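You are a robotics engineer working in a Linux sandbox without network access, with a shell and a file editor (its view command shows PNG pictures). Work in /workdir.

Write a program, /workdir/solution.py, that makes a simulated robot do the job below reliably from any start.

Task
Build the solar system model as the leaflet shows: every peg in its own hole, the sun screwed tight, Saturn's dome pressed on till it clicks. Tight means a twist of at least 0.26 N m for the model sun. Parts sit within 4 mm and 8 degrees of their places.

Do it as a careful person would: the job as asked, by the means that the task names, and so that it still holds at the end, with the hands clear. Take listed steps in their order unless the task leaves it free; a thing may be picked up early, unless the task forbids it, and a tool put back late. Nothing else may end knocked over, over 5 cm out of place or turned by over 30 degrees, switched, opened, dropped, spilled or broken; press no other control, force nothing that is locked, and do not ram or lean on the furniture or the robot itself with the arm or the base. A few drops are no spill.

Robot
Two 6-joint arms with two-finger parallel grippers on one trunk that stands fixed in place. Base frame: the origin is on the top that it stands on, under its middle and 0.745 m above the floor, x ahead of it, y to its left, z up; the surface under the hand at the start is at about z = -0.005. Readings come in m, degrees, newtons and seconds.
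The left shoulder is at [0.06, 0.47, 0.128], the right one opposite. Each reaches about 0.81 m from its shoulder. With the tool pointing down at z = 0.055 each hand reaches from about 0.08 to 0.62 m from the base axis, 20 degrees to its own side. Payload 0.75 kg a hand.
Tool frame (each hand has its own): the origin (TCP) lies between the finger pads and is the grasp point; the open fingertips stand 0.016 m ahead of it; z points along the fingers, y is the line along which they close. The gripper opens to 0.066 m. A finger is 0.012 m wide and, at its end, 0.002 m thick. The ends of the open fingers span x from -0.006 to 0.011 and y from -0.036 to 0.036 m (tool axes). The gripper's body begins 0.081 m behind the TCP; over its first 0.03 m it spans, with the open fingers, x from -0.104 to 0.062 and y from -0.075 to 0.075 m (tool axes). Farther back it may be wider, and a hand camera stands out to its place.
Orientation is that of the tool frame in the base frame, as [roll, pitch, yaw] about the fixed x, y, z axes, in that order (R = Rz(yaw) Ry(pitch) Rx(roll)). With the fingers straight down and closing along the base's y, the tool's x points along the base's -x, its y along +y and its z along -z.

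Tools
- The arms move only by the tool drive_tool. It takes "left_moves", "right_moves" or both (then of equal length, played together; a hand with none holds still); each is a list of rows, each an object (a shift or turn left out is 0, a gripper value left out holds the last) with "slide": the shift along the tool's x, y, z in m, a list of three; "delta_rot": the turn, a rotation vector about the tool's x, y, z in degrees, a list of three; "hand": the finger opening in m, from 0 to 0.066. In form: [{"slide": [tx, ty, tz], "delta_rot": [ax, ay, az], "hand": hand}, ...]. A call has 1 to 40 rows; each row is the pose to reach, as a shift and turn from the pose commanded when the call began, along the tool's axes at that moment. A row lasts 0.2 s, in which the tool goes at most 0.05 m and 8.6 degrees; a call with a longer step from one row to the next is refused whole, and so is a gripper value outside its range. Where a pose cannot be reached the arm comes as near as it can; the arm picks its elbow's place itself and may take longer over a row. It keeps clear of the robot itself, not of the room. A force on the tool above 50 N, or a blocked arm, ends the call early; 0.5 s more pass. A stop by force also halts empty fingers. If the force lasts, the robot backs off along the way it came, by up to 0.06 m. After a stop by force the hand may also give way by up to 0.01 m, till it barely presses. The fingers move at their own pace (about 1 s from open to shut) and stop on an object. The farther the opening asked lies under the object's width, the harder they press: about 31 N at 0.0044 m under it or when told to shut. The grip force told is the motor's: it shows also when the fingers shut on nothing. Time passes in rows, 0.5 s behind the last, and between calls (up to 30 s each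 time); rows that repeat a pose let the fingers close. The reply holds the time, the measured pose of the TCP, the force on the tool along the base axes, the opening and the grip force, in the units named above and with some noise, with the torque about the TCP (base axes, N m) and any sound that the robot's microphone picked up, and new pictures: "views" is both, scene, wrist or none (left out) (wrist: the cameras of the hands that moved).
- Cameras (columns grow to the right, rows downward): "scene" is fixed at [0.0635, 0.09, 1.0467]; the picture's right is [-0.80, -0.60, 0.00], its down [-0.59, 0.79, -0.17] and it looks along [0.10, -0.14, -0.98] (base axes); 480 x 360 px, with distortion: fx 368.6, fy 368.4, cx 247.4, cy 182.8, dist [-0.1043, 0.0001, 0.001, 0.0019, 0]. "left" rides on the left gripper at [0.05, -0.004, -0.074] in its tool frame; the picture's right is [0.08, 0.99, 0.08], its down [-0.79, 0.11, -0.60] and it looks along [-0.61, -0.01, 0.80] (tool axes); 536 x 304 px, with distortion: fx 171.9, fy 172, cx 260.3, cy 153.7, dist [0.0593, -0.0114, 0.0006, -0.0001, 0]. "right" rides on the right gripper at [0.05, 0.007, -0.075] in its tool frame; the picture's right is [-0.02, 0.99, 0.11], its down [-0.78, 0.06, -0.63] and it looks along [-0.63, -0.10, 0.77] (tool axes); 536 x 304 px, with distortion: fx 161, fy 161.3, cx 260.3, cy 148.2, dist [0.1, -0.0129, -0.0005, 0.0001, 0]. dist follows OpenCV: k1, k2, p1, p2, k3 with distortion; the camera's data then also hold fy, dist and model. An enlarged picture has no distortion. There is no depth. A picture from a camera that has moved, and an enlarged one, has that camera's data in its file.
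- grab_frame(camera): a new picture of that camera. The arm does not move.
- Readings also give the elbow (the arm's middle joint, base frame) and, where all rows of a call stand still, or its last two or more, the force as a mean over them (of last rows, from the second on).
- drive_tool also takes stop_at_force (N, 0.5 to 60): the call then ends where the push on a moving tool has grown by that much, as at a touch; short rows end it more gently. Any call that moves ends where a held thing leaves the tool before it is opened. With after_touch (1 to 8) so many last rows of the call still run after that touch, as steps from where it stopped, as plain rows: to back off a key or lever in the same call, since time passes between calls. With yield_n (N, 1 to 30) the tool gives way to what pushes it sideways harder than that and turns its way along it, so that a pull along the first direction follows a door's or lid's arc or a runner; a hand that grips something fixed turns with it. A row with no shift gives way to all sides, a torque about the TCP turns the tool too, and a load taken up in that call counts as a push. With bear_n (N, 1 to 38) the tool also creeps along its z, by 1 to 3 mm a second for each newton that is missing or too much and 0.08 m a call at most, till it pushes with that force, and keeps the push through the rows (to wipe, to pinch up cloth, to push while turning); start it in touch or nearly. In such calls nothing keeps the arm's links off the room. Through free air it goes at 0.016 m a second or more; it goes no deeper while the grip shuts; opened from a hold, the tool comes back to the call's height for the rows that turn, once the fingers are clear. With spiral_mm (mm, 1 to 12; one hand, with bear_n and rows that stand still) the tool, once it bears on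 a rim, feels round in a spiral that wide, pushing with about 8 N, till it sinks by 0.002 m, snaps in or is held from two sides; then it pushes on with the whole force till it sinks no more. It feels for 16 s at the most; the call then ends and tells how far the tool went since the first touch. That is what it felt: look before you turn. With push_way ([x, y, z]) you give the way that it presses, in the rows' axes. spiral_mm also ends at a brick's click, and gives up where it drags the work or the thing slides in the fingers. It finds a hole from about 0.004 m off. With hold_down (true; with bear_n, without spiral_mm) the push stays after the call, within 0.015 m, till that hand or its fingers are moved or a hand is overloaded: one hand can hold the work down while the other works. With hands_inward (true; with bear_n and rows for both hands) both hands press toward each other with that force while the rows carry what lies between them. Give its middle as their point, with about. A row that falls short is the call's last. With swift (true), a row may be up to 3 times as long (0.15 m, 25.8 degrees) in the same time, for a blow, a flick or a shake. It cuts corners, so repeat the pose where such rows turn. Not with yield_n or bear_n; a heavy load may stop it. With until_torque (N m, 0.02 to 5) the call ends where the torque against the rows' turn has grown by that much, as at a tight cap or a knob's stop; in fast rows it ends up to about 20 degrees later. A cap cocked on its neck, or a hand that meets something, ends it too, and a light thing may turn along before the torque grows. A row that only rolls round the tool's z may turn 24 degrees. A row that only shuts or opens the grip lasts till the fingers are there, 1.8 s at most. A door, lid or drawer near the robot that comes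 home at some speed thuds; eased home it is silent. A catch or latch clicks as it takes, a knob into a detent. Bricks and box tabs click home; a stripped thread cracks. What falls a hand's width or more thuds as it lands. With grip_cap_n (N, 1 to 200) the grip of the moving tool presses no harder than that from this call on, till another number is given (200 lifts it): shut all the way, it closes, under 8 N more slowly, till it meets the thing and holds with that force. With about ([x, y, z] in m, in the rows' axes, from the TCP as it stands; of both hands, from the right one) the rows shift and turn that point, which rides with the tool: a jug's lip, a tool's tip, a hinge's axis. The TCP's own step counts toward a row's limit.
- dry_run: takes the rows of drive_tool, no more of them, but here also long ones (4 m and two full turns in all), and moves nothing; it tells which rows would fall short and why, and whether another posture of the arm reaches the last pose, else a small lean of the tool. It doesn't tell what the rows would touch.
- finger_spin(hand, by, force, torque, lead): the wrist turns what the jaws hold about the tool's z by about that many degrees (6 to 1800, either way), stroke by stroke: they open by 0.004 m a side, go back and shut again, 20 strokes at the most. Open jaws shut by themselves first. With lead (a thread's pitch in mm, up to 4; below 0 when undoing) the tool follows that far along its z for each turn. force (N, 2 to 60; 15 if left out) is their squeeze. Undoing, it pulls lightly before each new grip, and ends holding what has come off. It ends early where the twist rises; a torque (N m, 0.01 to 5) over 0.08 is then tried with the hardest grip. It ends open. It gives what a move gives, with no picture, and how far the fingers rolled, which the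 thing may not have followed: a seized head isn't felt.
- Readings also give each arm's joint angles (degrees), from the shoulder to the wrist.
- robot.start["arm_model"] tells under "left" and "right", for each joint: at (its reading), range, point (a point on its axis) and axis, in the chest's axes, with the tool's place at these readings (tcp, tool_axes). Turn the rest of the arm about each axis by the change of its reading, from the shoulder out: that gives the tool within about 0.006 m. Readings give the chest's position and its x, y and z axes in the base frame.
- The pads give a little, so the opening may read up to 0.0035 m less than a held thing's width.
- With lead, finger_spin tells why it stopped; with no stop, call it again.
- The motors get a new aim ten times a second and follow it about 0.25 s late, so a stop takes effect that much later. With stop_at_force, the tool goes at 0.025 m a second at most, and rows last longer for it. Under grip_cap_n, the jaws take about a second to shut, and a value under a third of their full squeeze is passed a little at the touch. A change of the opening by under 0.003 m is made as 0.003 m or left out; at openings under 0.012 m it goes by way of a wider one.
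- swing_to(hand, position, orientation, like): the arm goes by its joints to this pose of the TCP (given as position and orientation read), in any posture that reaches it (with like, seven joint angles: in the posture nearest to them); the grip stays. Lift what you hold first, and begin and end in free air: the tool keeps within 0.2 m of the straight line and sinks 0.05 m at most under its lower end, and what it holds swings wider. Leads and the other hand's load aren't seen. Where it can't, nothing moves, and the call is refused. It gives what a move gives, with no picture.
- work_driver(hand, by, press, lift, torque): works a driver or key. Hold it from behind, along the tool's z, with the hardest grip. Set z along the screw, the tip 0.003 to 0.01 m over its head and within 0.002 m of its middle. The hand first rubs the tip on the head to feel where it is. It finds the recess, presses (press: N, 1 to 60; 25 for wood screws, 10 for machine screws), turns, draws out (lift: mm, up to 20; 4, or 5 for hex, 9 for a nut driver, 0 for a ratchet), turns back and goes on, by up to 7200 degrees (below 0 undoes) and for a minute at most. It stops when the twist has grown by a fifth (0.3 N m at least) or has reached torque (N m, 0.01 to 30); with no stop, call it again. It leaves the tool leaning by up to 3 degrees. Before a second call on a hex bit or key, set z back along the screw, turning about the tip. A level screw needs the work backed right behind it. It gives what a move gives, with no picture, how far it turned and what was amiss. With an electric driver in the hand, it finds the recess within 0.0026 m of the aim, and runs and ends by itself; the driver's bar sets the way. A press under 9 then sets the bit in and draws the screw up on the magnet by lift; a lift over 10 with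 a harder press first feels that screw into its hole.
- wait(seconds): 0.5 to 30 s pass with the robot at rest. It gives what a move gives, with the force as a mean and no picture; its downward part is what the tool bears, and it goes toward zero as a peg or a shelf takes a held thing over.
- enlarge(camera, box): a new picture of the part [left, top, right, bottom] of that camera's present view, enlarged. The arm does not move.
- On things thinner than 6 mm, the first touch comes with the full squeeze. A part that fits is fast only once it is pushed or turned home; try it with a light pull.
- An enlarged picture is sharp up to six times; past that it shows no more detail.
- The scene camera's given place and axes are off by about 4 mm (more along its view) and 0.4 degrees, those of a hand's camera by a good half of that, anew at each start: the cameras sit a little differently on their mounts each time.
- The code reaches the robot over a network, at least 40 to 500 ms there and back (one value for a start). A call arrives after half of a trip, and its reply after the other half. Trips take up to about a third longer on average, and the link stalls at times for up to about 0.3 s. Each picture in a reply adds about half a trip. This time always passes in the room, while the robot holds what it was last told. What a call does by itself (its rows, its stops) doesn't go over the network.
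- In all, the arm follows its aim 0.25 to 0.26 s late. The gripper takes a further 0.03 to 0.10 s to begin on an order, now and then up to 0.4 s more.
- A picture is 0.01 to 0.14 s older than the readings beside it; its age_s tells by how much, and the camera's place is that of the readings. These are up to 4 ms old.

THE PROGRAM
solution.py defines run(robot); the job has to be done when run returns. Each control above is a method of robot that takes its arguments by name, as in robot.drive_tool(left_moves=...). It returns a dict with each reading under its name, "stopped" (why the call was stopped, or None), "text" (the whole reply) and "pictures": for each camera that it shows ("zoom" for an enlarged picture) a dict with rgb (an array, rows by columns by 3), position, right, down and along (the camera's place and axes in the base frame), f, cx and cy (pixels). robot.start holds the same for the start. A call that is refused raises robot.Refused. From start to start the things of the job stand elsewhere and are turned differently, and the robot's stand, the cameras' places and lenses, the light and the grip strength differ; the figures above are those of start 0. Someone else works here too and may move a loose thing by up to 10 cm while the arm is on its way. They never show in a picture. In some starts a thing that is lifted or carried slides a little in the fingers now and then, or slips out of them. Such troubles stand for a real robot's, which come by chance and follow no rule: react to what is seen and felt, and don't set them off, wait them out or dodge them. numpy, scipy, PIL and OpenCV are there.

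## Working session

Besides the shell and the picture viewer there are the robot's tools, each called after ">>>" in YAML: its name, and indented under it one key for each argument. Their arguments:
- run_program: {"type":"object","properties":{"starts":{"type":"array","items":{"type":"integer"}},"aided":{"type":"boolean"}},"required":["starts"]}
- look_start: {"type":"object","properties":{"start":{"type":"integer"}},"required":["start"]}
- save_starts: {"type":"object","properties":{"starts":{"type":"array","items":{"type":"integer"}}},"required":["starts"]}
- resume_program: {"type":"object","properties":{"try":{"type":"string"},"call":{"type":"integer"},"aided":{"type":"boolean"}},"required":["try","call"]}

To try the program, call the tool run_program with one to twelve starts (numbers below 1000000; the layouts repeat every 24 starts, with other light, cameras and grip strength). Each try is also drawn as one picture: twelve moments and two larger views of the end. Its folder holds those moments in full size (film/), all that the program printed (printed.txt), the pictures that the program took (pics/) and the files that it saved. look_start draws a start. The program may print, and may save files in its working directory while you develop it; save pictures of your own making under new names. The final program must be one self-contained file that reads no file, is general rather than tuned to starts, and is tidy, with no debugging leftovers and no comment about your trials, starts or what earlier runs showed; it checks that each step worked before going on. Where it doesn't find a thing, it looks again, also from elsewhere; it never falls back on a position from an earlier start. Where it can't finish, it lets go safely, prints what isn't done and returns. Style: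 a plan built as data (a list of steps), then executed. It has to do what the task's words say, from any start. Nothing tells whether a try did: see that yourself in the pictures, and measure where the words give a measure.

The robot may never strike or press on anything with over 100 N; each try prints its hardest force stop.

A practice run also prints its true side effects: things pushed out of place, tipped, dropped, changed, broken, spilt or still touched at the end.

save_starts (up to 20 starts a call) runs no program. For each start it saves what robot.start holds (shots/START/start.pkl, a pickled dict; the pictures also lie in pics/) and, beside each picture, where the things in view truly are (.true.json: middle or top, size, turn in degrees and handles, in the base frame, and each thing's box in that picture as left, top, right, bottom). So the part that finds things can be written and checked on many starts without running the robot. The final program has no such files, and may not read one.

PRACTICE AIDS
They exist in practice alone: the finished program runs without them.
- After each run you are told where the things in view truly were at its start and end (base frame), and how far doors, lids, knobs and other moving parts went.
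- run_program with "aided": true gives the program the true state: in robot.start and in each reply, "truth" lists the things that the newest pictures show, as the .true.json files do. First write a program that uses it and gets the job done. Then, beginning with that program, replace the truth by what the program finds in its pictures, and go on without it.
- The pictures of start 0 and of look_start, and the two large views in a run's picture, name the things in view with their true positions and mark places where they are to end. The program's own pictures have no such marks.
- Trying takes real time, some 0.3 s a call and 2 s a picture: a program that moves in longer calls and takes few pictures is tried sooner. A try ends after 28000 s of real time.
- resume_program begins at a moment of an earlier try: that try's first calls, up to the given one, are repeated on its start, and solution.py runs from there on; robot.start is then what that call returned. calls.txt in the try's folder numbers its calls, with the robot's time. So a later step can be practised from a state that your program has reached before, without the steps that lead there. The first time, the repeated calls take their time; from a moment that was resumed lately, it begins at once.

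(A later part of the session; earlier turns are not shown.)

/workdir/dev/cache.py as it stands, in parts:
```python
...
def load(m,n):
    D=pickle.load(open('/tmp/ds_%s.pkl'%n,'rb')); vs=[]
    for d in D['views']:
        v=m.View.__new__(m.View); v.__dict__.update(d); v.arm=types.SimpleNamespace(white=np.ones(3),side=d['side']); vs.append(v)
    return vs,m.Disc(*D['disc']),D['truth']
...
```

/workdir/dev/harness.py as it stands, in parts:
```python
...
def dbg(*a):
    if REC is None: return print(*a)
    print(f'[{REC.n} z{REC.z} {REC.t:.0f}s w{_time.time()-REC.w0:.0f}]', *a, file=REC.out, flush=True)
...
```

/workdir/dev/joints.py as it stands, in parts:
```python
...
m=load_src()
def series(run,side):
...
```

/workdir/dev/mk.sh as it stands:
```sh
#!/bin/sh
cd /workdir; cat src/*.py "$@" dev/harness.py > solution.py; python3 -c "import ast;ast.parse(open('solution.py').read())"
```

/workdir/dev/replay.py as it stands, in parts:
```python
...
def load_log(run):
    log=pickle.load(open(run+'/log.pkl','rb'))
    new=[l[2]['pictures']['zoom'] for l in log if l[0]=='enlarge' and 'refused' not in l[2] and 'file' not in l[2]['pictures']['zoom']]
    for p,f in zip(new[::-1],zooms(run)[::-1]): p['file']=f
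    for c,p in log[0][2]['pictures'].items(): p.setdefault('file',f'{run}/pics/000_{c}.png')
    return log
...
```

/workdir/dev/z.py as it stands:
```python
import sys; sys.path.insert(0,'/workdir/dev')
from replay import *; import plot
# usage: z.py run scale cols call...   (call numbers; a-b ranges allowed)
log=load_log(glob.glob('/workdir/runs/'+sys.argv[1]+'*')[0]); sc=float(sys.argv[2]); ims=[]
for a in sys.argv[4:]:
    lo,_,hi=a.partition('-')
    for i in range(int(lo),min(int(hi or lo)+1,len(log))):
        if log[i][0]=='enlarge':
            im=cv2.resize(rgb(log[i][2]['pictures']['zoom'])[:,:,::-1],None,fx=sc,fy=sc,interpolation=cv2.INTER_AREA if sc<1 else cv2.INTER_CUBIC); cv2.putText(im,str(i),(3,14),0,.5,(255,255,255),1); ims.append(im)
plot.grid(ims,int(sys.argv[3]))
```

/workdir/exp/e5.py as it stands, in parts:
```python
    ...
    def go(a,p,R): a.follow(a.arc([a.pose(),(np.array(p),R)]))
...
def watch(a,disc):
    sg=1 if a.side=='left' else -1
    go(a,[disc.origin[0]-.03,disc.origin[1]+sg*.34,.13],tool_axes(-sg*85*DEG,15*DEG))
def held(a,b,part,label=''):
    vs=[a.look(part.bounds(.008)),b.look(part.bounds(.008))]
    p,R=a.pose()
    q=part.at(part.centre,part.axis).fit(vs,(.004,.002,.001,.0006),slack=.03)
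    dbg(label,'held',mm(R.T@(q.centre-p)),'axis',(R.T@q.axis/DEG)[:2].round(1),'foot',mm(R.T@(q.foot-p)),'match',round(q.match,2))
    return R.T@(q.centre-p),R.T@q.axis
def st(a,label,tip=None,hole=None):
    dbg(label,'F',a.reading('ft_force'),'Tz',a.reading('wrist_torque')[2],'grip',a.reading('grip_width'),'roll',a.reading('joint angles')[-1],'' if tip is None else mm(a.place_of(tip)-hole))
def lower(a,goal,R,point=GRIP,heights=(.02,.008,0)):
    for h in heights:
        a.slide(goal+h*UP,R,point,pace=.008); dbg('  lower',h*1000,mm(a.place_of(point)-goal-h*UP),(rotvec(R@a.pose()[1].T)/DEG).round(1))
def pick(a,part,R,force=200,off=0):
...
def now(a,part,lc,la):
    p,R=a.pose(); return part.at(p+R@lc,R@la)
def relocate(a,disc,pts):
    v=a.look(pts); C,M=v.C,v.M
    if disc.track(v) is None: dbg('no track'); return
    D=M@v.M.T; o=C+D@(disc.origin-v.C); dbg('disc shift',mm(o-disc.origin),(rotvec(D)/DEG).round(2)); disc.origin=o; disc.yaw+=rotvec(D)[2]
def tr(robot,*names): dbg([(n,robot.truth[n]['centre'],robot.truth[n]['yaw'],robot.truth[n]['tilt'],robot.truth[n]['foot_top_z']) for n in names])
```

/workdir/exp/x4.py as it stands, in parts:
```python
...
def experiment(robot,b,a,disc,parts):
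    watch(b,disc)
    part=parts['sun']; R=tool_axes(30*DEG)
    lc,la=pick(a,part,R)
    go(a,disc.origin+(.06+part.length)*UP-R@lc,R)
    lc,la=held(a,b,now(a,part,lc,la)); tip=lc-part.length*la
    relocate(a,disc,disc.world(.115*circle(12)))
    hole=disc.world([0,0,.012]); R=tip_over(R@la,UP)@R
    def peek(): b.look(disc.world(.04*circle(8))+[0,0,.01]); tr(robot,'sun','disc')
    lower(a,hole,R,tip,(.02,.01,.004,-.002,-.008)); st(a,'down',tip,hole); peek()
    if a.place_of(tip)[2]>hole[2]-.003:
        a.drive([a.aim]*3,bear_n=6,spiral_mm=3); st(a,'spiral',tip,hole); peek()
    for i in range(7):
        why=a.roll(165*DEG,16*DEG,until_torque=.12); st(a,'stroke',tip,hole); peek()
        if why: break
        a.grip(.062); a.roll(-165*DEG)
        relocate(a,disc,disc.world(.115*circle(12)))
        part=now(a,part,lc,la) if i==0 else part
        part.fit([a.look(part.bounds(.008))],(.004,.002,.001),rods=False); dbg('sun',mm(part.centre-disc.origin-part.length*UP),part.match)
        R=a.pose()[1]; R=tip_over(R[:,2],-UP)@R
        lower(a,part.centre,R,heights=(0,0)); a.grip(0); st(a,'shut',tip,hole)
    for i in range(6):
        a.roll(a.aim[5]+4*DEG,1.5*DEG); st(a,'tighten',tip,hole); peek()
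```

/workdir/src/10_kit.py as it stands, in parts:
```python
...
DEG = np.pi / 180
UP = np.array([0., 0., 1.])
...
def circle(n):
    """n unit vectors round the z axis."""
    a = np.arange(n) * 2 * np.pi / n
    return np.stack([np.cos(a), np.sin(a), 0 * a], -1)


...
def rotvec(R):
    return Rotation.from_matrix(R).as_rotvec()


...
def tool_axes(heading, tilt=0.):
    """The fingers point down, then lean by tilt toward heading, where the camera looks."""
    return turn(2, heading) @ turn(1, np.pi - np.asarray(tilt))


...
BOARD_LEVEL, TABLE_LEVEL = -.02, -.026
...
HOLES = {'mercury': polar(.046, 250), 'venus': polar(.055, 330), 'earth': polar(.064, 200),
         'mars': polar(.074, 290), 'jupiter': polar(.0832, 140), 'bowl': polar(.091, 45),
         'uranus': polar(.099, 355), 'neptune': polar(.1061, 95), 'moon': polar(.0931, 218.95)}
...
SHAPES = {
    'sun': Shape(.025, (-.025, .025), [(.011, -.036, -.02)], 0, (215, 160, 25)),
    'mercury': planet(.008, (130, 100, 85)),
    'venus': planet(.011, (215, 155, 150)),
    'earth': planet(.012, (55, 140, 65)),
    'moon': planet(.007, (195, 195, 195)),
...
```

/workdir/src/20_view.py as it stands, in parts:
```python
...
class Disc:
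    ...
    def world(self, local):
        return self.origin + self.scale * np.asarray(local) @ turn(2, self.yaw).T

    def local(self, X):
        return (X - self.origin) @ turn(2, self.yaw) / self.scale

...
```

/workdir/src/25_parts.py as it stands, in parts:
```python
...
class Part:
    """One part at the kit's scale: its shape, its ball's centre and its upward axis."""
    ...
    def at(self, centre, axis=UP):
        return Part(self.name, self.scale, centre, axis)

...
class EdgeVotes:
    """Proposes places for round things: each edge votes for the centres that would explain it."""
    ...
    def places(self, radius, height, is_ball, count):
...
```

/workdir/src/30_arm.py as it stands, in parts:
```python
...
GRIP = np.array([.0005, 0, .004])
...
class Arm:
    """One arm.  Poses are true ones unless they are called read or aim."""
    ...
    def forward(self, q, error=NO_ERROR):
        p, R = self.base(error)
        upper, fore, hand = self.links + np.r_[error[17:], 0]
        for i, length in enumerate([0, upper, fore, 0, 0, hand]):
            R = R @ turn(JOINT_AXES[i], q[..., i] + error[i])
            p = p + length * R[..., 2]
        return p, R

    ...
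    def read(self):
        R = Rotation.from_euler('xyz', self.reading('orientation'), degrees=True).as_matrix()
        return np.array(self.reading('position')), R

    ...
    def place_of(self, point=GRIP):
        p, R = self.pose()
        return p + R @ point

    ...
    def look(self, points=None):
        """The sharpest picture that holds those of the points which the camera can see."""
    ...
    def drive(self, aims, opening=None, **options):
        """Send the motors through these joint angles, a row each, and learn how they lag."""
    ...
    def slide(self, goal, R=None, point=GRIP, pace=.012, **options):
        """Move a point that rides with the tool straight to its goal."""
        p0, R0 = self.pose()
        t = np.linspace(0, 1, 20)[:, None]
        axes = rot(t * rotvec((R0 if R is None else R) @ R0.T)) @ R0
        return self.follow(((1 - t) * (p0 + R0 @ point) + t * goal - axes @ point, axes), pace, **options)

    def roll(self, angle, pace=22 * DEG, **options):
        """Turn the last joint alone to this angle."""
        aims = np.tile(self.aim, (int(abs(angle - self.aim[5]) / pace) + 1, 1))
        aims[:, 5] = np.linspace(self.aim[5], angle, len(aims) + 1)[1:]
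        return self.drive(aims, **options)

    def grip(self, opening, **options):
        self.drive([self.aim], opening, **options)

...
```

```bash
cd /workdir && sed -n '/begin/,$p' runs/013_start52/dbg.txt | cut -c1-200
```

```text
[188 z162 164s w8] begin {'sun': array([ 0.3708, -0.2488,  0.0368])}
[192 z162 176s w17]   lower 43.91677299201749 [-0.6  3.2  0.3] [-0.2  0.   0.7]
[193 z163 176s w18] relook [-0.4 -0.1 -0.1] 0.6551724137931034
[194 z163 179s w19]   lower 12.0 [-0.4  0.3 -0.2] [-0.1 -0.  -0.7]
[195 z163 180s w21]   lower 0 [-0.8 -0.1  0.1] [ 0.1 -0.2  0.5]
[195 z163 180s w21] before [-0.3 -0.3  4.1] [ -0.6205  -0.5953 -57.2893]
[196 z163 182s w24] closed F [-0.7, 0.0, 3.8] Tz 0.03 grip 0.0449 roll 7.5 
[197 z163 185s w28] lifted F [-0.3, 0.1, -2.9] Tz 0.08 grip 0.0449 roll 7.8 
[200 z165 187s w34]  held [-0.6  0.3  3.1] axis [-1.5 -0.1] foot [ 0.3  0.4 37.5] match 0.59
[201 z166 187s w34] disc shift [-0.2 -0.1 -0.1] [ 0.05 -0.06  0.04]
[202 z166 191s w37]   lower 20.0 [ 2.8  0.1 -1.3] [-0.2 -0.   0. ]
[203 z166 192s w39]   lower 10.0 [ 0.7 -1.2  0.1] [-0.   0.1  0.1]
[204 z166 194s w41]   lower 4.0 [-0.4  0.8  2.6] [0.  0.3 0.1]
[205 z166 195s w43]   lower -2.0 [-0.1 -0.   0.6] [-0.  -0.  -0.3]
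[206 z166 197s w46]   lower -8.0 [-0.2  0.3  3.7] [-0.1 -0.3  0.1]
[206 z166 197s w46] down F [-1.6, -2.1, 7.0] Tz 0.1 grip 0.0449 roll 31.0 [-0.2  0.3 -4.3]
[207 z167 197s w47] [('sun', [0.316, -0.045, 0.06], 160.0, 0, [0.03, 0.089]), ('disc', [0.316, -0.045, 0.019], -92.0, 0, [0.004, 0.034])]
[208 z167 200s w54] stroke F [-1.0, 2.0, 9.2] Tz 0.08 grip 0.0447 roll 164.2 [ 2.   1.7 -5.8]
[209 z168 200s w55] [('sun', [0.316, -0.044, 0.059], 27.0, 0, [0.029, 0.088]), ('disc', [0.316, -0.044, 0.019], -92.0, 0, [0.004, 0.034])]
[212 z169 205s w61] disc shift [ 1.   0.9 -0.1] [ 0.05 -0.07 -0.39]
[213 z170 205s w62] sun [ 0.1 -0.   6.6] 0.6724137931034483
[214 z170 208s w63]   lower 0 [3.6 1.  1.1] [-0.4  0.3 -0.5]
[215 z170 209s w64]   lower 0 [ 0.9 -0.8  0.6] [ 0.2 -0.   0.3]
[216 z170 211s w67] shut F [4.2, 5.9, 0.7] Tz 0.07 grip 0.0458 roll -163.8 [ 1.1  0.1 -3.1]
[217 z170 216s w80] stroke F [4.9, 7.9, 0.1] Tz 0.13 grip 0.0455 roll 164.5 [-2.6 -0.2 -5.8]
[218 z171 216s w81] [('sun', [0.313, -0.045, 0.057], 59.0, 0, [0.027, 0.086]), ('disc', [0.313, -0.045, 0.019], -94.0, 0, [0.004, 0.035])]
[221 z172 222s w87] disc shift [-3.4 -0.7 -0.1] [ 0.06 -0.1  -2.19]
[222 z173 222s w87] sun [ 0.1 -0.   4.4] 0.7586206896551724
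[223 z173 224s w88]   lower 0 [0.5 1.  0.4] [-0.   0.1 -0.3]
[224 z173 226s w89]   lower 0 [-0.6 -0.8  0.3] [ 0.1 -0.   0.4]
[225 z173 228s w92] shut F [3.0, 3.3, -0.3] Tz 0.0 grip 0.0452 roll -164.3 [-3.2 -1.5 -6.5]
[226 z173 235s w105] stroke F [0.1, -0.9, 0.0] Tz 0.1 grip 0.0452 roll 164.1 [-5.  -2.6 -6.5]
[227 z174 235s w106] [('sun', [0.311, -0.047, 0.057], 91.0, 0, [0.027, 0.086]), ('disc', [0.311, -0.047, 0.02], 35.0, 0, [0.004, 0.036])]
[230 z175 240s w111] no track
[231 z176 240s w112] sun [-2.1 -1.7  3.7] 0.7586206896551724
[232 z176 243s w113]   lower 0 [-2.1  1.6  0.3] [ 0.  -0.  -0.5]
[233 z176 244s w114]   lower 0 [ 0.7 -0.5 -0.1] [ 0.2 -0.2  0.3]
[234 z176 246s w117] shut F [1.0, 3.4, 0.1] Tz 0.1 grip 0.0449 roll -164.0 [-3.8 -2.2 -7.1]
[235 z176 251s w128] stroke F [-0.1, 0.7, 0.5] Tz 0.08 grip 0.0449 roll 164.4 [-5.5 -4.3 -8.1]
[236 z177 251s w129] [('sun', [0.31, -0.049, 0.055], 122.0, 0, [0.026, 0.084]), ('disc', [0.31, -0.05, 0.02], -40.0, 0, [0.004, 0.036])]
[239 z178 257s w134] no track
[240 z179 257s w134] sun [-2.7 -4.6  2.1] 0.6724137931034483
[241 z179 259s w135]   lower 0 [1.4 2.3 1.4] [-0.2  0.1 -0.3]
[242 z179 260s w136]   lower 0 [-0.1  0.3 -0.6] [-0.1  0.1 -0.2]
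[243 z179 262s w138] shut F [4.8, 7.5, -0.2] Tz 0.09 grip 0.0449 roll -164.3 [-5.2 -4.5 -9.5]
[244 z179 267s w148] stroke F [2.6, 3.0, 0.3] Tz 0.07 grip 0.0449 roll 164.6 [ -7.9  -5.7 -10.2]
[245 z180 267s w149] [('sun', [0.308, -0.051, 0.053], 153.0, 0, [0.024, 0.083]), ('disc', [0.308, -0.051, 0.02], -172.0, 0, [0.004, 0.036])]
[248 z181 273s w154] no track
[249 z182 273s w155] sun [-5.2 -6.1  0.7] 0.7241379310344828
[250 z182 275s w156]   lower 0 [0.9 2.6 2.3] [-0.5  0.2 -0.5]
[251 z182 277s w156]   lower 0 [-0.6 -0.5 -0.4] [ 0.1 -0.1  0.3]
[252 z182 278s w159] shut F [1.9, 5.7, 3.2] Tz 0.02 grip 0.0452 roll -163.7 [ -8.5  -7.5 -10.4]
[253 z182 287s w175] stroke F [-0.7, -1.3, 0.1] Tz 0.18 grip 0.0452 roll 163.9 [ -9.   -7.5 -11.2]
[254 z183 287s w176] [('sun', [0.307, -0.051, 0.052], -175.0, 0, [0.023, 0.082]), ('disc', [0.307, -0.051, 0.019], -54.0, 0, [0.004, 0.034])]
[257 z184 293s w181] no track
[258 z185 293s w182] sun [-6.1 -6.   0.2] 0.7068965517241379
[259 z185 295s w183]   lower 0 [ 0.3 -0.5  0.4] [-0.1  0.  -0.2]
[260 z185 297s w183]   lower 0 [0.2 0.2 1.6] [0.  0.2 0.2]
[261 z185 299s w186] shut F [0.1, -0.1, 5.0] Tz 0.13 grip 0.0461 roll -163.8 [-8.  -5.4 -8.9]
[262 z185 304s w198] stroke F [-1.4, -2.5, -0.4] Tz 0.1 grip 0.0458 roll 164.1 [-9.8 -5.2 -9.3]
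[263 z186 304s w198] [('sun', [0.305, -0.051, 0.052], -143.0, 0, [0.023, 0.081]), ('disc', [0.305, -0.051, 0.019], -17.0, 0, [0.004, 0.035])]
[266 z187 310s w203] no track
[267 z188 310s w204] sun [-7.7 -5.7  0.1] 0.6724137931034483
[268 z188 312s w205]   lower 0 [0.3 1.5 1.6] [-0.2  0.  -0.3]
[269 z188 314s w206]   lower 0 [ 0.1  0.5 -2. ] [-0.2  0.   0.1]
[270 z188 316s w208] shut F [1.4, 3.4, 1.8] Tz 0.07 grip 0.0441 roll -164.2 [ -9.   -6.4 -13.2]
[271 z188 317s w211] tighten F [2.3, 3.8, 3.8] Tz 0.38 grip 0.0441 roll -160.8 [ -8.8  -6.5 -13.3]
[272 z189 317s w212] [('sun', [0.306, -0.052, 0.052], -146.0, 0, [0.023, 0.081]), ('disc', [0.306, -0.052, 0.019], -20.0, 0, [0.004, 0.035])]
[273 z189 319s w216] tighten F [1.6, 2.4, 2.9] Tz 0.34 grip 0.0441 roll -156.7 [ -8.8  -6.8 -13.3]
[274 z190 319s w217] [('sun', [0.306, -0.052, 0.052], -150.0, 0, [0.023, 0.081]), ('disc', [0.306, -0.052, 0.019], -24.0, 0, [0.004, 0.035])]
[275 z190 321s w220] tighten F [-1.3, -1.5, 1.4] Tz 0.42 grip 0.0441 roll -152.6 [ -8.8  -7.  -13.3]
[276 z191 321s w221] [('sun', [0.306, -0.052, 0.052], -154.0, 0, [0.023, 0.081]), ('disc', [0.306, -0.052, 0.019], -28.0, 0, [0.004, 0.035])]
[277 z191 323s w224] tighten F [-1.2, -0.1, 0.0] Tz 0.36 grip 0.0441 roll -148.7 [ -9.7  -7.7 -13.1]
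[278 z192 323s w225] [('sun', [0.305, -0.052, 0.052], -158.0, 0, [0.023, 0.081]), ('disc', [0.305, -0.052, 0.019], -32.0, 0, [0.004, 0.034])]
[279 z192 325s w228] tighten F [-1.9, -2.5, 0.7] Tz 0.34 grip 0.0441 roll -144.9 [-10.3  -7.9 -13.1]
[280 z193 325s w229] [('sun', [0.305, -0.053, 0.052], -162.0, 0, [0.023, 0.081]), ('disc', [0.305, -0.053, 0.019], -36.0, 0, [0.004, 0.034])]
[281 z193 326s w232] tighten F [-3.1, -4.9, -0.3] Tz 0.29 grip 0.0441 roll -140.6 [-10.5  -8.1 -13.1]
[282 z194 326s w233] [('sun', [0.304, -0.053, 0.052], -166.0, 0, [0.023, 0.081]), ('disc', [0.304, -0.053, 0.019], -40.0, 0, [0.004, 0.034])]
[282 z194 326s w233] end
```

```bash
cd /workdir && python3 - <<'E'
s=open('exp/x4.py').read()
s=s.replace("for i in range(7):","for i in range(5):")
s=s[:s.index("    for i in range(6):")]
s+='''    dbg('BEGIN')
    for k in range(2):
        why=a.roll(a.aim[5]+150*DEG,4*DEG,until_torque=.1,bear_n=8); st(a,'slow',tip,hole); peek()
        if why: break
    a.slide(a.place_of()-.012*UP); st(a,'press',tip,hole)
    for i in range(24):
        a.roll(a.aim[5]+2*DEG,1.5*DEG); st(a,'tighten',tip,hole)
        if i%4==3: peek(); a.slide(a.place_of()-(.012+i*.001)*UP); st(a,'press',tip,hole)
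'''
open('exp/x5.py','w').write(s)
E
echo "013_start52 252" > dev/resume.txt; dev/mk.sh exp/e4.py exp/e5.py exp/x5.py
cat > exp/stiff.py <<'E'
import sys; sys.path.insert(0,'/workdir/dev')
from joints import *
for run,side,lo,hi in (('011','right',187,222),('013','right',187,282),('013','left',187,282)):
    S=[s for s in series(run,side) if lo<=s[0]<=hi]
    if len(S)<5: continue
    log=load_log(glob.glob('/workdir/runs/'+run+'*')[0]); st=log[0][2]
    for p in st['pictures'].values(): p['rgb']=np.zeros((304,536,3),'u1')
    a=m.Arm(types.SimpleNamespace(start=st),side); U=[];TAU=[]
    for i,c,q,F,T in S:
        q=q*m.DEG; p,R=a.forward(q); P,RR=a.forward(q+1e-6*np.eye(6))
        TAU.append((P-p)@F/1e-6+m.rotvec(RR@R.T)@T/1e-6); U.append(c-q/m.DEG)
    U=np.array(U);TAU=np.array(TAU)
    for j in range(6):
        k=np.polyfit(U[:,j],TAU[:,j],1); print(run,j,k,(TAU[:,j]-np.polyval(k,U[:,j])).std().round(3),np.percentile(U[:,j],[5,95]))
E
python3 exp/stiff.py
```

```text
011 0 [-0.15    0.0002] 0.26 [-0.1388  0.746 ]
011 1 [-1.5748 -1.7068] 1.575 [-1.6605 -0.0966]
011 2 [-3.0812 -1.1722] 0.926 [-0.9953  0.4111]
011 3 [0.0018 0.0293] 0.1 [-0.2751  0.2897]
011 4 [0.8703 0.3069] 0.65 [-0.825   0.0889]
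011 5 [-0.1078  0.0167] 0.042 [-0.4755  0.657 ]
013 0 [-0.4663  0.0783] 0.274 [-0.302   0.5014]
013 1 [-0.6224 -0.9422] 0.959 [-1.8976 -0.1782]
013 2 [-2.5872 -1.6321] 1.083 [-0.9387  0.0989]
013 3 [-0.2796 -0.0108] 0.125 [-0.2622  0.2265]
013 4 [-0.3303 -0.2609] 0.858 [-0.4097  0.3743]
013 5 [-0.1731 -0.0209] 0.077 [-0.706   0.9324]
```

>>> resume_program:
  try: "013_start52"
  call: 252
  aided: true

```text
start 52: the program ran to its end; ended at 338 s after 39 calls; force stops 2, the hardest at 62 N; side effects: planets base is still touched; planets sun is still touched; picture: runs/014_start52/film.png
truly, at the start (base frame, m): model venus middle [0.343, 0.201, 0.031], turned -51.0 degrees; model earth middle [0.173, -0.219, 0.026], turned 177.0 degrees; model mars middle [0.296, 0.3, 0.024], turned -174.0 degrees; model jupiter middle [0.307, -0.209, 0.039], turned 28.0 degrees; saturn bowl middle [0.449, 0.154, 0.033], turned -48.0 degrees; model uranus middle [0.129, 0.024, 0.029], turned -75.0 degrees; model neptune middle [0.455, 0.224, 0.034], turned 54.0 degrees; model moon middle [0.203, 0.197, 0.028], turned 173.0 degrees; saturn ring middle [0.303, -0.303, 0.017], turned 73.0 degrees; model sun middle [0.372, -0.25, 0.033], turned 160.0 degrees; saturn dome middle [0.384, -0.306, 0.027], turned -92.0 degrees; orbit disc middle [0.316, -0.045, 0.019], turned -92.0 degrees; cream work board middle [0.316, -0.045, 0.01], turned -92.0 degrees; pink t-shirt middle [0.332, -0.521, 0.03], its own corners (two of the hem, then the upper outer ends) [[0.334, -0.6, -0.001], [0.328, -0.527, -0.001], [0.432, -0.474, -0.001], [0.253, -0.573, -0.001]], the middle of its top edge [0.357, -0.438, 0.003], 20% lying open; solar system leaflet middle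 [0.586, -0.029, 0.131], turned -92.0 degrees
truly, at the end (base frame, m): model venus middle [0.354, 0.227, 0.012], turned -24.0 degrees; model earth middle [0.173, -0.219, 0.026], turned 177.0 degrees; model mars middle [0.296, 0.3, 0.024], turned -174.0 degrees; model jupiter middle [0.3, -0.171, 0.019], turned 17.0 degrees; saturn bowl middle [0.468, 0.173, 0.011], turned -46.0 degrees; model uranus middle [0.129, 0.024, 0.029], turned -75.0 degrees; model neptune middle [0.552, 0.304, 0.008], turned 40.0 degrees; model moon middle [0.216, 0.225, 0.009], turned 160.0 degrees; saturn ring middle [0.306, -0.295, 0.017], turned 73.0 degrees; model sun middle [0.328, -0.022, 0.052], turned 33.0 degrees; saturn dome middle [0.387, -0.298, 0.027], turned -92.0 degrees; orbit disc middle [0.329, -0.022, 0.019], turned 158.0 degrees; cream work board middle [0.32, -0.036, 0.01], turned -92.0 degrees; solar system leaflet middle [0.586, -0.029, 0.131], turned -92.0 degrees
```

```bash
cd /workdir && sed -n '/BEGIN/,$p' runs/014_start52/dbg.txt | cut -c1-200
```

```text
[252 z182 278s w4] BEGIN
[253 z182 294s w41]    >> drive_tool stopped in row 25 (right hand): the torque grew by the amount asked; the commanded pose is now the measured one | stopped in row 25 (right hand): the torque grew b
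[253 z182 294s w41] slow F [0.9, 1.5, 3.2] Tz -0.31 grip 0.0449 roll -70.4 [ -6.4  -4.2 -11.7]
[254 z183 294s w43] [('sun', [0.31, -0.051, 0.052], 60.0, 0, [0.023, 0.081]), ('disc', [0.31, -0.051, 0.019], -175.0, 0, [0.004, 0.034])]
[255 z183 296s w47] press F [1.5, 3.8, 6.2] Tz -0.13 grip 0.0449 roll -71.0 [ -5.7  -2.2 -12.3]
[256 z183 297s w50] tighten F [2.4, 2.6, 3.5] Tz 0.26 grip 0.0447 roll -70.4 [ -4.8  -1.2 -12.3]
[257 z183 298s w53] tighten F [1.3, 1.5, 3.0] Tz 0.38 grip 0.0447 roll -68.5 [ -4.3  -1.1 -12.3]
[258 z183 299s w56] tighten F [1.1, 0.6, 2.1] Tz 0.29 grip 0.0447 roll -66.5 [ -4.1  -1.1 -12.2]
[259 z183 300s w59] tighten F [1.1, -0.1, 1.2] Tz 0.28 grip 0.0447 roll -64.3 [ -3.9  -1.1 -12.2]
[260 z184 300s w60] [('sun', [0.311, -0.048, 0.052], 54.0, 0, [0.023, 0.081]), ('disc', [0.312, -0.048, 0.019], 180.0, 0, [0.004, 0.034])]
[261 z184 303s w65] press F [-2.3, -4.4, 21.7] Tz 0.08 grip 0.0444 roll -63.7 [ -0.4   5.  -12.8]
[262 z184 304s w67] tighten F [-0.3, -2.2, 19.6] Tz 0.54 grip 0.0444 roll -62.7 [  0.2   6.4 -13. ]
[263 z184 305s w70] tighten F [-1.6, -4.5, 16.3] Tz 0.84 grip 0.0444 roll -61.5 [  0.3   7.6 -13.1]
[264 z184 306s w73] tighten F [1.0, 1.0, 17.9] Tz 0.71 grip 0.0441 roll -59.3 [  0.2   8.9 -13.5]
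[265 z184 307s w75] tighten F [0.2, 0.1, 14.7] Tz 0.6 grip 0.0438 roll -56.8 [  0.2   9.7 -13.9]
[266 z185 307s w76] [('sun', [0.315, -0.04, 0.052], 52.0, 0, [0.023, 0.081]), ('disc', [0.315, -0.04, 0.019], 177.0, 0, [0.004, 0.034])]
[267 z185 310s w81] press F [-0.3, -0.6, 21.9] Tz -0.09 grip 0.0397 roll -55.6 [  0.6  11.5 -29.9]
[268 z185 311s w84] tighten F [0.7, 1.1, 19.4] Tz 0.58 grip 0.0397 roll -55.4 [  0.7  11.5 -29.9]
[269 z185 312s w87] tighten F [3.1, 2.6, 20.9] Tz 0.88 grip 0.0394 roll -53.8 [  1.1  11.1 -30. ]
[270 z185 314s w91] tighten F [0.7, -1.3, 21.0] Tz 0.93 grip 0.0394 roll -51.6 [  1.8  10.8 -30.3]
[271 z185 315s w93] tighten F [-0.2, -0.6, 19.5] Tz 0.76 grip 0.0391 roll -48.9 [  2.2  10.2 -30.3]
[272 z186 315s w94] [('sun', [0.315, -0.04, 0.052], 51.0, 0, [0.023, 0.081]), ('disc', [0.315, -0.04, 0.019], 177.0, 0, [0.004, 0.034])]
[273 z186 317s w99]    >> drive_tool stopped in row 4 (right hand): the force on the tool passed its limit at 54 N (the readings are from after the stop); the commanded pose is now the measured one | 
[273 z186 317s w99] press F [2.1, 2.3, 4.0] Tz 0.01 grip 0.0394 roll -48.5 [  2.6  10.7 -30. ]
[274 z186 318s w103]    >> drive_tool None | stops so far: 1, the hardest at 54 N
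[274 z186 318s w103] tighten F [1.7, 1.9, 1.2] Tz 0.24 grip 0.0391 roll -47.1 [  3.2  10.2 -29.9]
[275 z186 320s w107]    >> drive_tool None | stops so far: 1, the hardest at 54 N
[275 z186 320s w107] tighten F [0.4, -0.5, -1.7] Tz 0.11 grip 0.0391 roll -44.9 [  3.4   9.6 -29.8]
[276 z186 321s w109]    >> drive_tool None | stops so far: 1, the hardest at 54 N
[276 z186 321s w109] tighten F [-2.0, -4.0, -1.1] Tz 0.19 grip 0.0391 roll -43.3 [  3.4   9.2 -30. ]
[277 z186 322s w112]    >> drive_tool None | stops so far: 1, the hardest at 54 N
[277 z186 322s w112] tighten F [0.8, -0.3, -0.3] Tz 0.32 grip 0.0391 roll -41.5 [  3.9   9.9 -30. ]
[278 z187 322s w113] [('sun', [0.316, -0.04, 0.052], 44.0, 0, [0.023, 0.082]), ('disc', [0.316, -0.04, 0.019], 170.0, 0, [0.004, 0.034])]
[279 z187 324s w118]    >> drive_tool None | stops so far: 1, the hardest at 54 N
[279 z187 324s w118] press F [0.1, -5.4, 37.8] Tz 0.35 grip 0.0394 roll -41.0 [  6.8  15.5 -29.3]
[280 z187 326s w122]    >> drive_tool None | stops so far: 1, the hardest at 54 N
[280 z187 326s w122] tighten F [-3.7, -8.9, 30.4] Tz 0.59 grip 0.0394 roll -39.7 [  8.9  17.5 -28.8]
[281 z187 327s w126]    >> drive_tool None | stops so far: 1, the hardest at 54 N
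[281 z187 327s w126] tighten F [-2.2, -5.4, 29.9] Tz 0.89 grip 0.0394 roll -38.4 [ 10.5  18.7 -28.7]
[282 z187 328s w130]    >> drive_tool None | stops so far: 1, the hardest at 54 N
[282 z187 328s w130] tighten F [-0.4, -5.2, 29.9] Tz 1.0 grip 0.0394 roll -36.9 [ 11.4  19.3 -28.8]
[283 z187 329s w134]    >> drive_tool None | stops so far: 1, the hardest at 54 N
[283 z187 329s w134] tighten F [1.9, -3.5, 28.2] Tz 1.04 grip 0.0394 roll -34.8 [ 13.3  20.  -28.4]
[284 z188 329s w135] [('sun', [0.323, -0.032, 0.052], 40.0, 0, [0.023, 0.082]), ('disc', [0.323, -0.031, 0.019], 166.0, 0, [0.003, 0.035])]
[285 z188 331s w140]    >> drive_tool stopped in row 5 (right hand): the force on the tool passed its limit at 62 N (the readings are from after the stop); the commanded pose is now the measured one |
[285 z188 331s w140] press F [1.3, 0.9, 0.7] Tz -0.03 grip 0.0397 roll -33.8 [ 15.   23.3 -28. ]
[286 z188 332s w143]    >> drive_tool None | stops so far: 2, the hardest at 62 N
[286 z188 332s w143] tighten F [2.3, 0.4, 1.9] Tz 0.37 grip 0.0397 roll -32.7 [ 14.3  22.5 -27.9]
[287 z188 334s w146]    >> drive_tool None | stops so far: 2, the hardest at 62 N
[287 z188 334s w146] tighten F [0.2, -0.8, -0.2] Tz 0.29 grip 0.0397 roll -30.9 [ 14.7  22.1 -27.9]
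[288 z188 335s w149]    >> drive_tool None | stops so far: 2, the hardest at 62 N
[288 z188 335s w149] tighten F [-1.1, -2.2, -1.2] Tz 0.32 grip 0.0397 roll -29.3 [ 14.8  21.8 -27.5]
[289 z188 336s w152]    >> drive_tool None | stops so far: 2, the hardest at 62 N
[289 z188 336s w152] tighten F [-0.5, -2.0, -0.2] Tz 0.31 grip 0.0397 roll -26.9 [ 15.4  21.8 -27.3]
[290 z189 336s w153] [('sun', [0.325, -0.029, 0.053], 34.0, 1, [0.024, 0.083]), ('disc', [0.324, -0.029, 0.02], 159.0, 0, [0.004, 0.036])]
[291 z189 338s w158]    >> drive_tool None | stops so far: 2, the hardest at 62 N
[291 z189 338s w158] press F [-0.7, -4.8, 43.8] Tz 0.6 grip 0.0397 roll -26.5 [ 20.   30.6 -27.5]
[291 z189 338s w158] end
```

```bash
cd /workdir && python3 - <<'E'
s=open('src/30_arm.py').read()
s=s.replace('''    def grip(self''','''    def press(self, newtons, point=GRIP):
        """Lean straight down on what the hand touches at that point, by the joints' spring."""
        p, R = self.forward(self.angles + 1e-5 * np.eye(6), self.error)
        torque = newtons * (self.place_of(point) - p - R @ point)[:, 2] / 1e-5
        aim = self.angles + self.lag + PLAY * np.tanh(torque / .3) + torque / STIFFNESS
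        aim[5] = self.aim[5]
        rows = int(abs(aim - self.aim).max() / (.4 * DEG)) + 2
        return self.drive(np.linspace(self.aim, aim, rows)[1:])

    def grip(self''')
s=s.replace('''PLAY =''','''STIFFNESS = np.array([43, 265, 227, 78, 37, 10.4])
PLAY =''')
open('src/30_arm.py','w').write(s)
E
cat > exp/x6.py <<'E'
NAMES=['bowl']
def experiment(robot,b,a,disc,parts):
    watch(b,disc); V=EdgeVotes(robot.views)
    for n in ('ring','dome'):
        p=Part(n,disc.scale,None); h=disc.world([0,0,BOARD_LEVEL+SHAPES[n].stand])[2]+p.length
        parts[n]=p.at([c for s,c in V.places(p.radius,h,n=='dome',5) if disc.local(c)[0]>.25][0])
    def peek(): b.look(disc.world(HOLES['bowl']+.04*circle(8))+[0,0,.035]); tr(robot,name,'disc')
    for name,top,off,deep in (('bowl',0,0,.014),('ring',.0476,.008,.011),('dome',.0476,.007,.007)):
        part=parts[name]; R=tool_axes(60*DEG)
        lc,la=pick(a,part,R,off=off)
        go(a,disc.world(HOLES['bowl'])+(.07+part.length)*UP-R@lc,R)
        l2,_=held(a,b,now(a,part,lc,la)); tip=lc-part.length*la
        relocate(a,disc,disc.world(.115*circle(12)))
        hole=disc.world(HOLES['bowl']+top*UP)
        lower(a,hole,R,tip,(.02,.01,.004)); held(a,b,now(a,part,lc,la)); lower(a,hole,R,tip,(-.003,-deep-.002)); st(a,'down',tip,hole); peek()
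        if a.place_of(tip)[2]>hole[2]-.002:
            a.drive([a.aim]*3,bear_n=5,spiral_mm=3); st(a,'spiral',tip,hole); peek()
        if name=='dome':
            for f in (4,8,12): a.press(f,tip); st(a,f'press {f}',tip,hole); peek()
        a.press(0); a.grip(2*part.radius+.012); st(a,'open',tip,hole); peek()
        a.slide(a.place_of()+.03*UP); a.look(disc.world(HOLES['bowl']+.04*circle(8))+[0,0,.035]); peek(); a.slide(a.place_of()+.03*UP)
    a.grip(0); top=disc.world(HOLES['bowl']+.0612*UP); T=np.array([.002,0,.016])
    lower(a,top,R,T,(.025,.012,.002)); peek()
    for f in (5,10,15,20,25,30):
        a.press(f,T); st(a,f'press {f}',T,top); peek()
        if 'click' in a.reply['text']: dbg(list(a.reply.items())[-6:]); break
    a.press(0); a.slide(a.place_of()+.06*UP); peek()
E
tail -1 runs/009_start59/calls.txt; echo "009_start59 186" > dev/resume.txt; dev/mk.sh exp/e4.py exp/e5.py exp/x6.py
```

```text
186 114.8 s drive_tool
```

>>> resume_program:
  try: "009_start59"
  call: 186
  aided: true

```text
start 59: the program ran to its end; ended at 242 s after 110 calls; force stops 2, the hardest at 50 N; side effects: planets dome is still touched; picture: runs/015_start59/film.png
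truly, at the start (base frame, m): model mercury middle [0.227, -0.198, 0.031], turned 63.0 degrees; model venus middle [0.346, 0.325, 0.033], turned -60.0 degrees; model earth middle [0.153, 0.023, 0.028], turned -14.0 degrees; model mars middle [0.45, 0.346, 0.026], turned -82.0 degrees; model jupiter middle [0.454, 0.219, 0.041], turned -141.0 degrees; saturn bowl middle [0.332, -0.179, 0.035], turned 57.0 degrees; model uranus middle [0.317, 0.203, 0.036], turned 170.0 degrees; model neptune middle [0.396, 0.311, 0.036], turned 64.0 degrees; model moon middle [0.153, -0.05, 0.024], turned -128.0 degrees; saturn ring middle [0.318, -0.238, 0.019], turned 88.0 degrees; model sun middle [0.403, -0.137, 0.035], turned -59.0 degrees; saturn dome middle [0.4, -0.242, 0.029], turned -93.0 degrees; orbit disc middle [0.337, 0.023, 0.021], turned -93.0 degrees; cream work board middle [0.337, 0.023, 0.012], turned -93.0 degrees; solar system leaflet middle [0.601, 0.009, 0.132], turned -93.0 degrees; pink t-shirt middle [0.342, -0.453, 0.031], its own corners (two of the hem, then the upper outer ends) [[0.343, -0.532, 0.001], [0.338, -0.459, 0.001], [0.443, -0.409, 0.0], [0.263, -0.503, 0.0]], the middle of its top edge [0.369, -0.37, 0.004], 20% lying open
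truly, at the end (base frame, m): model mercury middle [0.227, -0.198, 0.031], turned 63.0 degrees; model venus middle [0.346, 0.325, 0.033], turned -60.0 degrees; model earth middle [0.153, 0.023, 0.028], turned -14.0 degrees; model jupiter middle [0.454, 0.219, 0.041], turned -141.0 degrees; saturn bowl middle [0.394, -0.043, 0.04], turned 53.0 degrees; model uranus middle [0.317, 0.203, 0.036], turned 170.0 degrees; model neptune middle [0.396, 0.311, 0.036], turned 64.0 degrees; model moon middle [0.153, -0.05, 0.024], turned -128.0 degrees; saturn ring middle [0.365, -0.077, 0.026], turned 87.0 degrees; model sun middle [0.403, -0.137, 0.035], turned -59.0 degrees; saturn dome middle [0.393, -0.045, 0.073], turned -101.0 degrees; orbit disc middle [0.337, 0.023, 0.021], turned -93.0 degrees; cream work board middle [0.336, 0.023, 0.012], turned -93.0 degrees; solar system leaflet middle [0.601, 0.009, 0.132], turned -93.0 degrees; pink t-shirt middle [0.342, -0.453, 0.031], its own corners (two of the hem, then the upper outer ends) [[0.343, -0.532, 0.001], [0.338, -0.459, 0.001], [0.443, -0.409, 0.0], [0.263, -0.503, 0.0]], the middle of its top edge [0.369, -0.37, 0.004], 20% lying open
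```

```bash
cd /workdir && sed -n '/begin/,$p' runs/015_start59/dbg.txt | cut -c1-180
```

```text
[188 z162 119s w7] begin {'bowl': array([ 0.3302, -0.177 ,  0.0525])}
[192 z162 132s w15]   lower 36.42459104318528 [1.3 2.8 0. ] [-0.3  0.   0.5]
[193 z163 132s w15] relook [-0.3 -0.1  0.4] 0.5700934579439252
[194 z163 134s w17]   lower 12.0 [ 1.1  0.5 -0. ] [-0.2  0.2 -0.6]
[195 z163 135s w18]   lower 0 [-0.1 -1.1  0.5] [ 0.2 -0.   0.5]
[195 z163 135s w18] before [-0.5  0.5  4.5] [  0.7951   1.7471 -57.2636]
[196 z163 136s w20] closed F [1.2, 0.6, 3.6] Tz 0.06 grip 0.03 roll -15.6 
[197 z163 139s w23] lifted F [-0.2, -0.5, -3.9] Tz 0.0 grip 0.03 roll -16.1 
[200 z165 141s w27]  held [-0.6 -0.1  2.8] axis [0.4 0. ] foot [-0.9 -0.1 51.3] match 0.53
[201 z166 141s w27] disc shift [-0.2 -0.1 -0.1] [-0.06  0.05  0.05]
[202 z166 144s w30]   lower 20.0 [ 2.9  1.5 -5.9] [ 0.1  0.3 -0.4]
[203 z166 145s w31]   lower 10.0 [-1.1  0.3 -2. ] [ 0.5 -0.2  0.2]
[204 z166 146s w32]   lower 4.0 [-2.5  1.1 -3.7] [ 0.2 -0.4 -0.3]
[206 z168 146s w33]  held [-0.2 -0.2  3.5] axis [0.2 0. ] foot [-0.4 -0.2 52. ] match 0.54
[207 z168 148s w35]   lower -3.0 [-0.2  0.3  1.7] [-0.   0.1  0.1]
[208 z168 150s w38]   lower -16.0 [ 3.3  5.1 14. ] [-1.7  1.1 -0. ]
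[208 z168 150s w38] down F [4.2, 5.9, 12.6] Tz -0.1 grip 0.0297 roll -11.6 [ 3.3  5.1 -2. ]
[209 z169 150s w39] [('bowl', [0.396, -0.04, 0.054], 58.0, 5, [0.023, 0.085]), ('disc', [0.337, 0.023, 0.021], -93.0, 0, [0.005, 0.036])]
[211 z169 152s w42] open F [-2.7, -3.3, 0.9] Tz -0.03 grip 0.0448 roll -11.9 [ -0.5   0.  -15.8]
[212 z170 152s w43] [('bowl', [0.4, -0.038, 0.048], 53.0, 13, [0.015, 0.082]), ('disc', [0.337, 0.023, 0.021], -93.0, 0, [0.005, 0.036])]
[215 z172 154s w45] [('bowl', [0.4, -0.038, 0.048], 53.0, 13, [0.015, 0.082]), ('disc', [0.337, 0.023, 0.021], -93.0, 0, [0.005, 0.036])]
[219 z172 162s w50]   lower 47.05226760054047 [ 1.4 -0.1  0.1] [-0.3  0.3 -0. ]
[220 z173 162s w50] relook [ 2.7  1.4 -4.9] 0.5128205128205128
[221 z173 164s w51]   lower 12.0 [-0.1 -1.7 -0.6] [-0.   0.1  0.3]
[222 z173 165s w52]   lower 0 [ 0.6 -0.3  0. ] [ 0.3 -0.2 -0.2]
[222 z173 165s w52] before [ 0.5  0.7 12. ] [  0.3546   0.0318 -57.2947]
[223 z173 167s w55] closed F [0.0, -1.6, 1.5] Tz -0.07 grip 0.0535 roll -21.5 
[224 z173 169s w59] lifted F [-0.6, -0.8, -3.7] Tz 0.04 grip 0.0535 roll -21.3 
[227 z175 172s w64]  held [-0.5  1.1 13.9] axis [3.5 6.2] foot [-0.6  0.9 15.8] match 0.29
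[228 z176 172s w64] disc shift [-0.2  0.2  0.1] [-0.    0.03 -0.08]
[229 z176 174s w66]   lower 20.0 [ 1.8  0.1 -4. ] [-0.   0.1  0.1]
[230 z176 175s w67]   lower 10.0 [-0.6 -0.4  0.2] [-0.   0.1  0.2]
[231 z176 176s w69]   lower 4.0 [-0.9  0.3  0.4] [-0.3  0.  -0.4]
[233 z178 176s w71]  held [ 2.3 -0.1 11.6] axis [0.9 0.7] foot [ 2.3 -0.2 13.5] match 0.49
[234 z178 178s w73]   lower -3.0 [-0.5 -0.5  5.8] [ 0.  -0.   0.3]
[235 z178 179s w76]   lower -13.0 [2.3 2.  8.3] [-0.8  0.8 -0.1]
[235 z178 179s w76] down F [2.4, 2.9, 11.7] Tz -0.05 grip 0.0532 roll -11.7 [ 2.3  2.  -4.7]
[236 z179 179s w77] [('ring', [0.398, -0.04, 0.071], 91.0, 21, [0.055, 0.086]), ('disc', [0.337, 0.023, 0.021], -93.0, 0, [0.005, 0.036])]
[238 z179 181s w81] open F [0.9, 1.2, 2.4] Tz 0.0 grip 0.0659 roll -12.0 [ 1.9  2.  -6.4]
[239 z180 181s w82] [('ring', [0.365, -0.077, 0.026], 87.0, 0, [0.024, 0.028]), ('disc', [0.337, 0.023, 0.021], -93.0, 0, [0.005, 0.036])]
[242 z182 183s w84] [('ring', [0.365, -0.077, 0.026], 87.0, 0, [0.024, 0.028]), ('disc', [0.337, 0.023, 0.021], -93.0, 0, [0.005, 0.036])]
[246 z182 191s w88]   lower 36.42459104318528 [0.5 0.2 0.6] [-0.5  0.3 -0.1]
[247 z183 191s w88] relook [ 0.1 -1.2  0.1] 0.4235294117647059
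[248 z183 193s w89]   lower 12.0 [ 0.2 -0.3  1.3] [ 0.  -0.2  0.9]
[249 z183 194s w90]   lower 0 [ 0.3 -0.6 -1.1] [ 0.2 -0.1 -0.3]
[249 z183 194s w90] before [0.1 0.6 9.9] [  0.2043   0.0288 -57.2954]
[250 z183 195s w92] closed F [0.6, 0.5, 2.2] Tz -0.06 grip 0.0313 roll -29.8 
[251 z183 198s w97] lifted F [-0.6, -0.3, -4.2] Tz -0.02 grip 0.0313 roll -29.8 
[254 z185 200s w101]  held [ 1.2 -0.1  9.5] axis [1.8 3. ] foot [ 1.1 -0.3 13.3] match 0.44
[255 z186 200s w101] disc shift [ 0.1 -0.3 -0.1] [-0.05  0.01  0.  ]
[256 z186 202s w103]   lower 20.0 [ 3.2 -0.5 -0.5] [-0.2  0.2 -0.3]
[257 z186 204s w104]   lower 10.0 [0.6 0.2 0.7] [-0.   0.1  0.2]
[258 z186 205s w106]   lower 4.0 [-0.8 -0.3  1.2] [-0.1 -0.2 -0.2]
[260 z188 205s w107]  held [ 0.8 -0.3  9.4] axis [-0.6 -0. ] foot [ 0.9 -0.3 13.3] match 0.56
[261 z188 207s w108]   lower -3.0 [0.1 0.3 0.1] [-0.3  0.1  0.3]
[262 z188 208s w111]   lower -9.000000000000002 [0.4 0.8 1.8] [-0.1  0.2 -0.2]
[262 z188 208s w111] down F [3.5, 3.4, 7.5] Tz -0.06 grip 0.0313 roll -11.7 [ 0.4  0.8 -7.2]
[263 z189 208s w112] [('dome', [0.396, -0.042, 0.073], -94.0, 0, [0.063, 0.084]), ('disc', [0.336, 0.023, 0.021], -93.0, 0, [0.005, 0.036])]
[264 z189 209s w116] press 4 F [1.1, 1.7, 8.6] Tz -0.07 grip 0.0313 roll -12.2 [ 0.2  0.8 -7.4]
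[265 z190 209s w116] [('dome', [0.395, -0.042, 0.073], -93.0, 0, [0.063, 0.084]), ('disc', [0.336, 0.023, 0.021], -93.0, 0, [0.005, 0.036])]
[266 z190 210s w121] press 8 F [2.1, 3.4, 16.2] Tz 0.02 grip 0.0302 roll -12.2 [-0.6 -0.6 -8.8]
[267 z191 210s w121] [('dome', [0.395, -0.043, 0.073], -101.0, 1, [0.062, 0.084]), ('disc', [0.336, 0.023, 0.021], -93.0, 0, [0.005, 0.036])]
[268 z191 212s w126]    >> drive_tool None | heard: snap
[268 z191 212s w126] press 12 F [-1.7, -1.6, 23.1] Tz -0.02 grip 0.0302 roll -12.2 [-1.  -1.2 -9.7]
[269 z192 212s w127] [('dome', [0.395, -0.043, 0.073], -101.0, 1, [0.062, 0.083]), ('disc', [0.336, 0.023, 0.021], -93.0, 0, [0.005, 0.036])]
[271 z192 214s w133] open F [0.6, 1.7, 2.2] Tz 0.01 grip 0.0454 roll -12.2 [ -6.5  -7.5 -36.8]
[272 z193 214s w133] [('dome', [0.398, -0.04, 0.073], -101.0, 4, [0.061, 0.084]), ('disc', [0.336, 0.023, 0.021], -93.0, 0, [0.005, 0.036])]
[275 z195 216s w135] [('dome', [0.398, -0.04, 0.073], -101.0, 4, [0.061, 0.084]), ('disc', [0.336, 0.023, 0.021], -93.0, 0, [0.005, 0.036])]
[278 z195 221s w139]   lower 25.0 [-1.3  0.4 -2.5] [ 0.  -0.2  0.7]
[279 z195 223s w140]   lower 12.0 [1.9 0.4 4.2] [-0.3  0.5 -0.5]
[280 z195 224s w141]   lower 2.0 [-0.   0.4 -2.3] [-0.3  0.2  0.4]
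[281 z196 224s w142] [('dome', [0.398, -0.04, 0.073], -101.0, 4, [0.061, 0.084]), ('disc', [0.336, 0.023, 0.021], -93.0, 0, [0.005, 0.036])]
[282 z196 226s w145] press 5 F [-5.5, -7.5, 2.1] Tz 0.01 grip 0.0 roll -10.9 [-1.3 -2.7 -0.1]
[283 z197 226s w145] [('dome', [0.397, -0.042, 0.073], -101.0, 1, [0.062, 0.083]), ('disc', [0.336, 0.023, 0.021], -93.0, 0, [0.005, 0.036])]
[284 z197 227s w149] press 10 F [4.1, 5.7, 15.8] Tz -0.03 grip 0.0 roll -10.9 [ 0.4 -0.5 -0.4]
[285 z198 227s w149] [('dome', [0.398, -0.04, 0.073], -101.0, 4, [0.061, 0.084]), ('disc', [0.336, 0.023, 0.021], -93.0, 0, [0.005, 0.036])]
[286 z198 229s w154] press 15 F [2.0, 4.3, 28.0] Tz -0.06 grip 0.0 roll -10.9 [ 0.  -0.7 -0.6]
[287 z199 229s w154] [('dome', [0.398, -0.04, 0.073], -101.0, 3, [0.061, 0.084]), ('disc', [0.336, 0.023, 0.021], -93.0, 0, [0.005, 0.036])]
[288 z199 231s w161]    >> drive_tool stopped in row 6 (right hand): the force on the tool passed its limit at 50 N (the readings are from after the stop); the commanded pose is no
[288 z199 231s w161] press 20 F [-1.2, -1.7, 2.9] Tz -0.01 grip 0.0 roll -10.8 [-0.8  0.2 -0.2]
[289 z200 231s w162] [('dome', [0.397, -0.04, 0.073], -101.0, 3, [0.061, 0.084]), ('disc', [0.337, 0.023, 0.021], -93.0, 0, [0.005, 0.036])]
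[290 z200 235s w171]    >> drive_tool None | stops so far: 1, the hardest at 50 N
[290 z200 235s w171] press 25 F [-0.8, 1.4, 43.0] Tz 0.06 grip 0.0 roll -10.8 [-1.7 -1.4 -0.6]
[291 z201 235s w172] [('dome', [0.396, -0.041, 0.073], -101.0, 2, [0.062, 0.083]), ('disc', [0.337, 0.023, 0.02], -93.0, 0, [0.005, 0.036])]
[292 z201 236s w176]    >> drive_tool stopped in row 5 (right hand): the force on the tool passed its limit at 50 N (the readings are from after the stop); the commanded pose is no
[292 z201 236s w176] press 30 F [4.0, 5.5, 4.5] Tz 0.0 grip 0.0 roll -10.8 [-1.8 -0.5 -0.1]
[293 z202 236s w177] [('dome', [0.397, -0.041, 0.073], -101.0, 2, [0.062, 0.084]), ('disc', [0.337, 0.023, 0.021], -93.0, 0, [0.005, 0.036])]
[294 z202 240s w186]    >> drive_tool None | stops so far: 2, the hardest at 50 N
[295 z202 242s w192]    >> drive_tool None | stops so far: 2, the hardest at 50 N
[296 z203 242s w193] [('dome', [0.393, -0.045, 0.073], -101.0, 4, [0.061, 0.084]), ('disc', [0.337, 0.023, 0.021], -93.0, 0, [0.005, 0.036])]
[296 z203 242s w193] end
```

```bash
cd /workdir && python3 dev/z.py 015 .75 4 193 199 200 205 206 209 212 214 220 226 232 233 247 253 259 260 263 269 274 281; python3 dev/joints.py 015 right 198 208; python3 - <<'E'
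import pickle
l=pickle.load(open('/workdir/runs/015_start59/log.pkl','rb')); print({k:v for k,v in l[268][2].items() if not k.startswith(('left_','right_','truth','text'))})
E
```

```text
198 dc [  4.72  33.47 -54.67   0.16  21.58   5.44] dq [  4.51  32.41 -54.32   0.37  21.78   4.70] u [  0.45  -0.26  -1.54  -0.07   0.05   0.45]
202 dc [  0.16  -0.68  11.32  -0.61 -10.76  -1.08] dq [  0.13   0.09  10.34  -0.59 -11.06  -0.47] u [  0.47  -1.03  -0.57  -0.09   0.35  -0.16]
203 dc [  0.02  -0.78   1.80   0.58  -1.10   1.39] dq [  0.18   0.00   1.18   0.17  -0.53   0.76] u [  0.32  -1.82   0.05   0.32  -0.22   0.47]
204 dc [ -0.60  -0.39   1.47   0.10  -1.59  -1.37] dq [  0.00  -0.02   1.51   0.33  -1.63  -0.53] u [ -0.29  -2.19   0.01   0.09  -0.18  -0.37]
207 dc [ -0.17  -0.15   0.90  -0.53  -1.12   1.17] dq [ -0.09  -0.28   0.82  -0.32  -1.01   0.35] u [ -0.37  -2.06   0.09  -0.13  -0.29   0.45]
208 dc [ -0.09   1.51   1.67   0.38  -2.21  -1.18] dq [ -0.11  -0.61   1.26   0.28  -2.54  -0.25] u [ -0.34   0.05   0.50  -0.03   0.05  -0.47]
{'stopped': None, 'time_s': 212.1, "right joints allow a turn about the tool's z of": [180.0, -160.0], 'chest position': [-0.0, -0.0001, 0.1277], 'chest axes': [[1.0, 0.0, 0.0003], [0.0, 1.0, 0.0], [-0.0003, 0.0, 1.0]], 'heard': 'snap', 'pictures': {}}
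```

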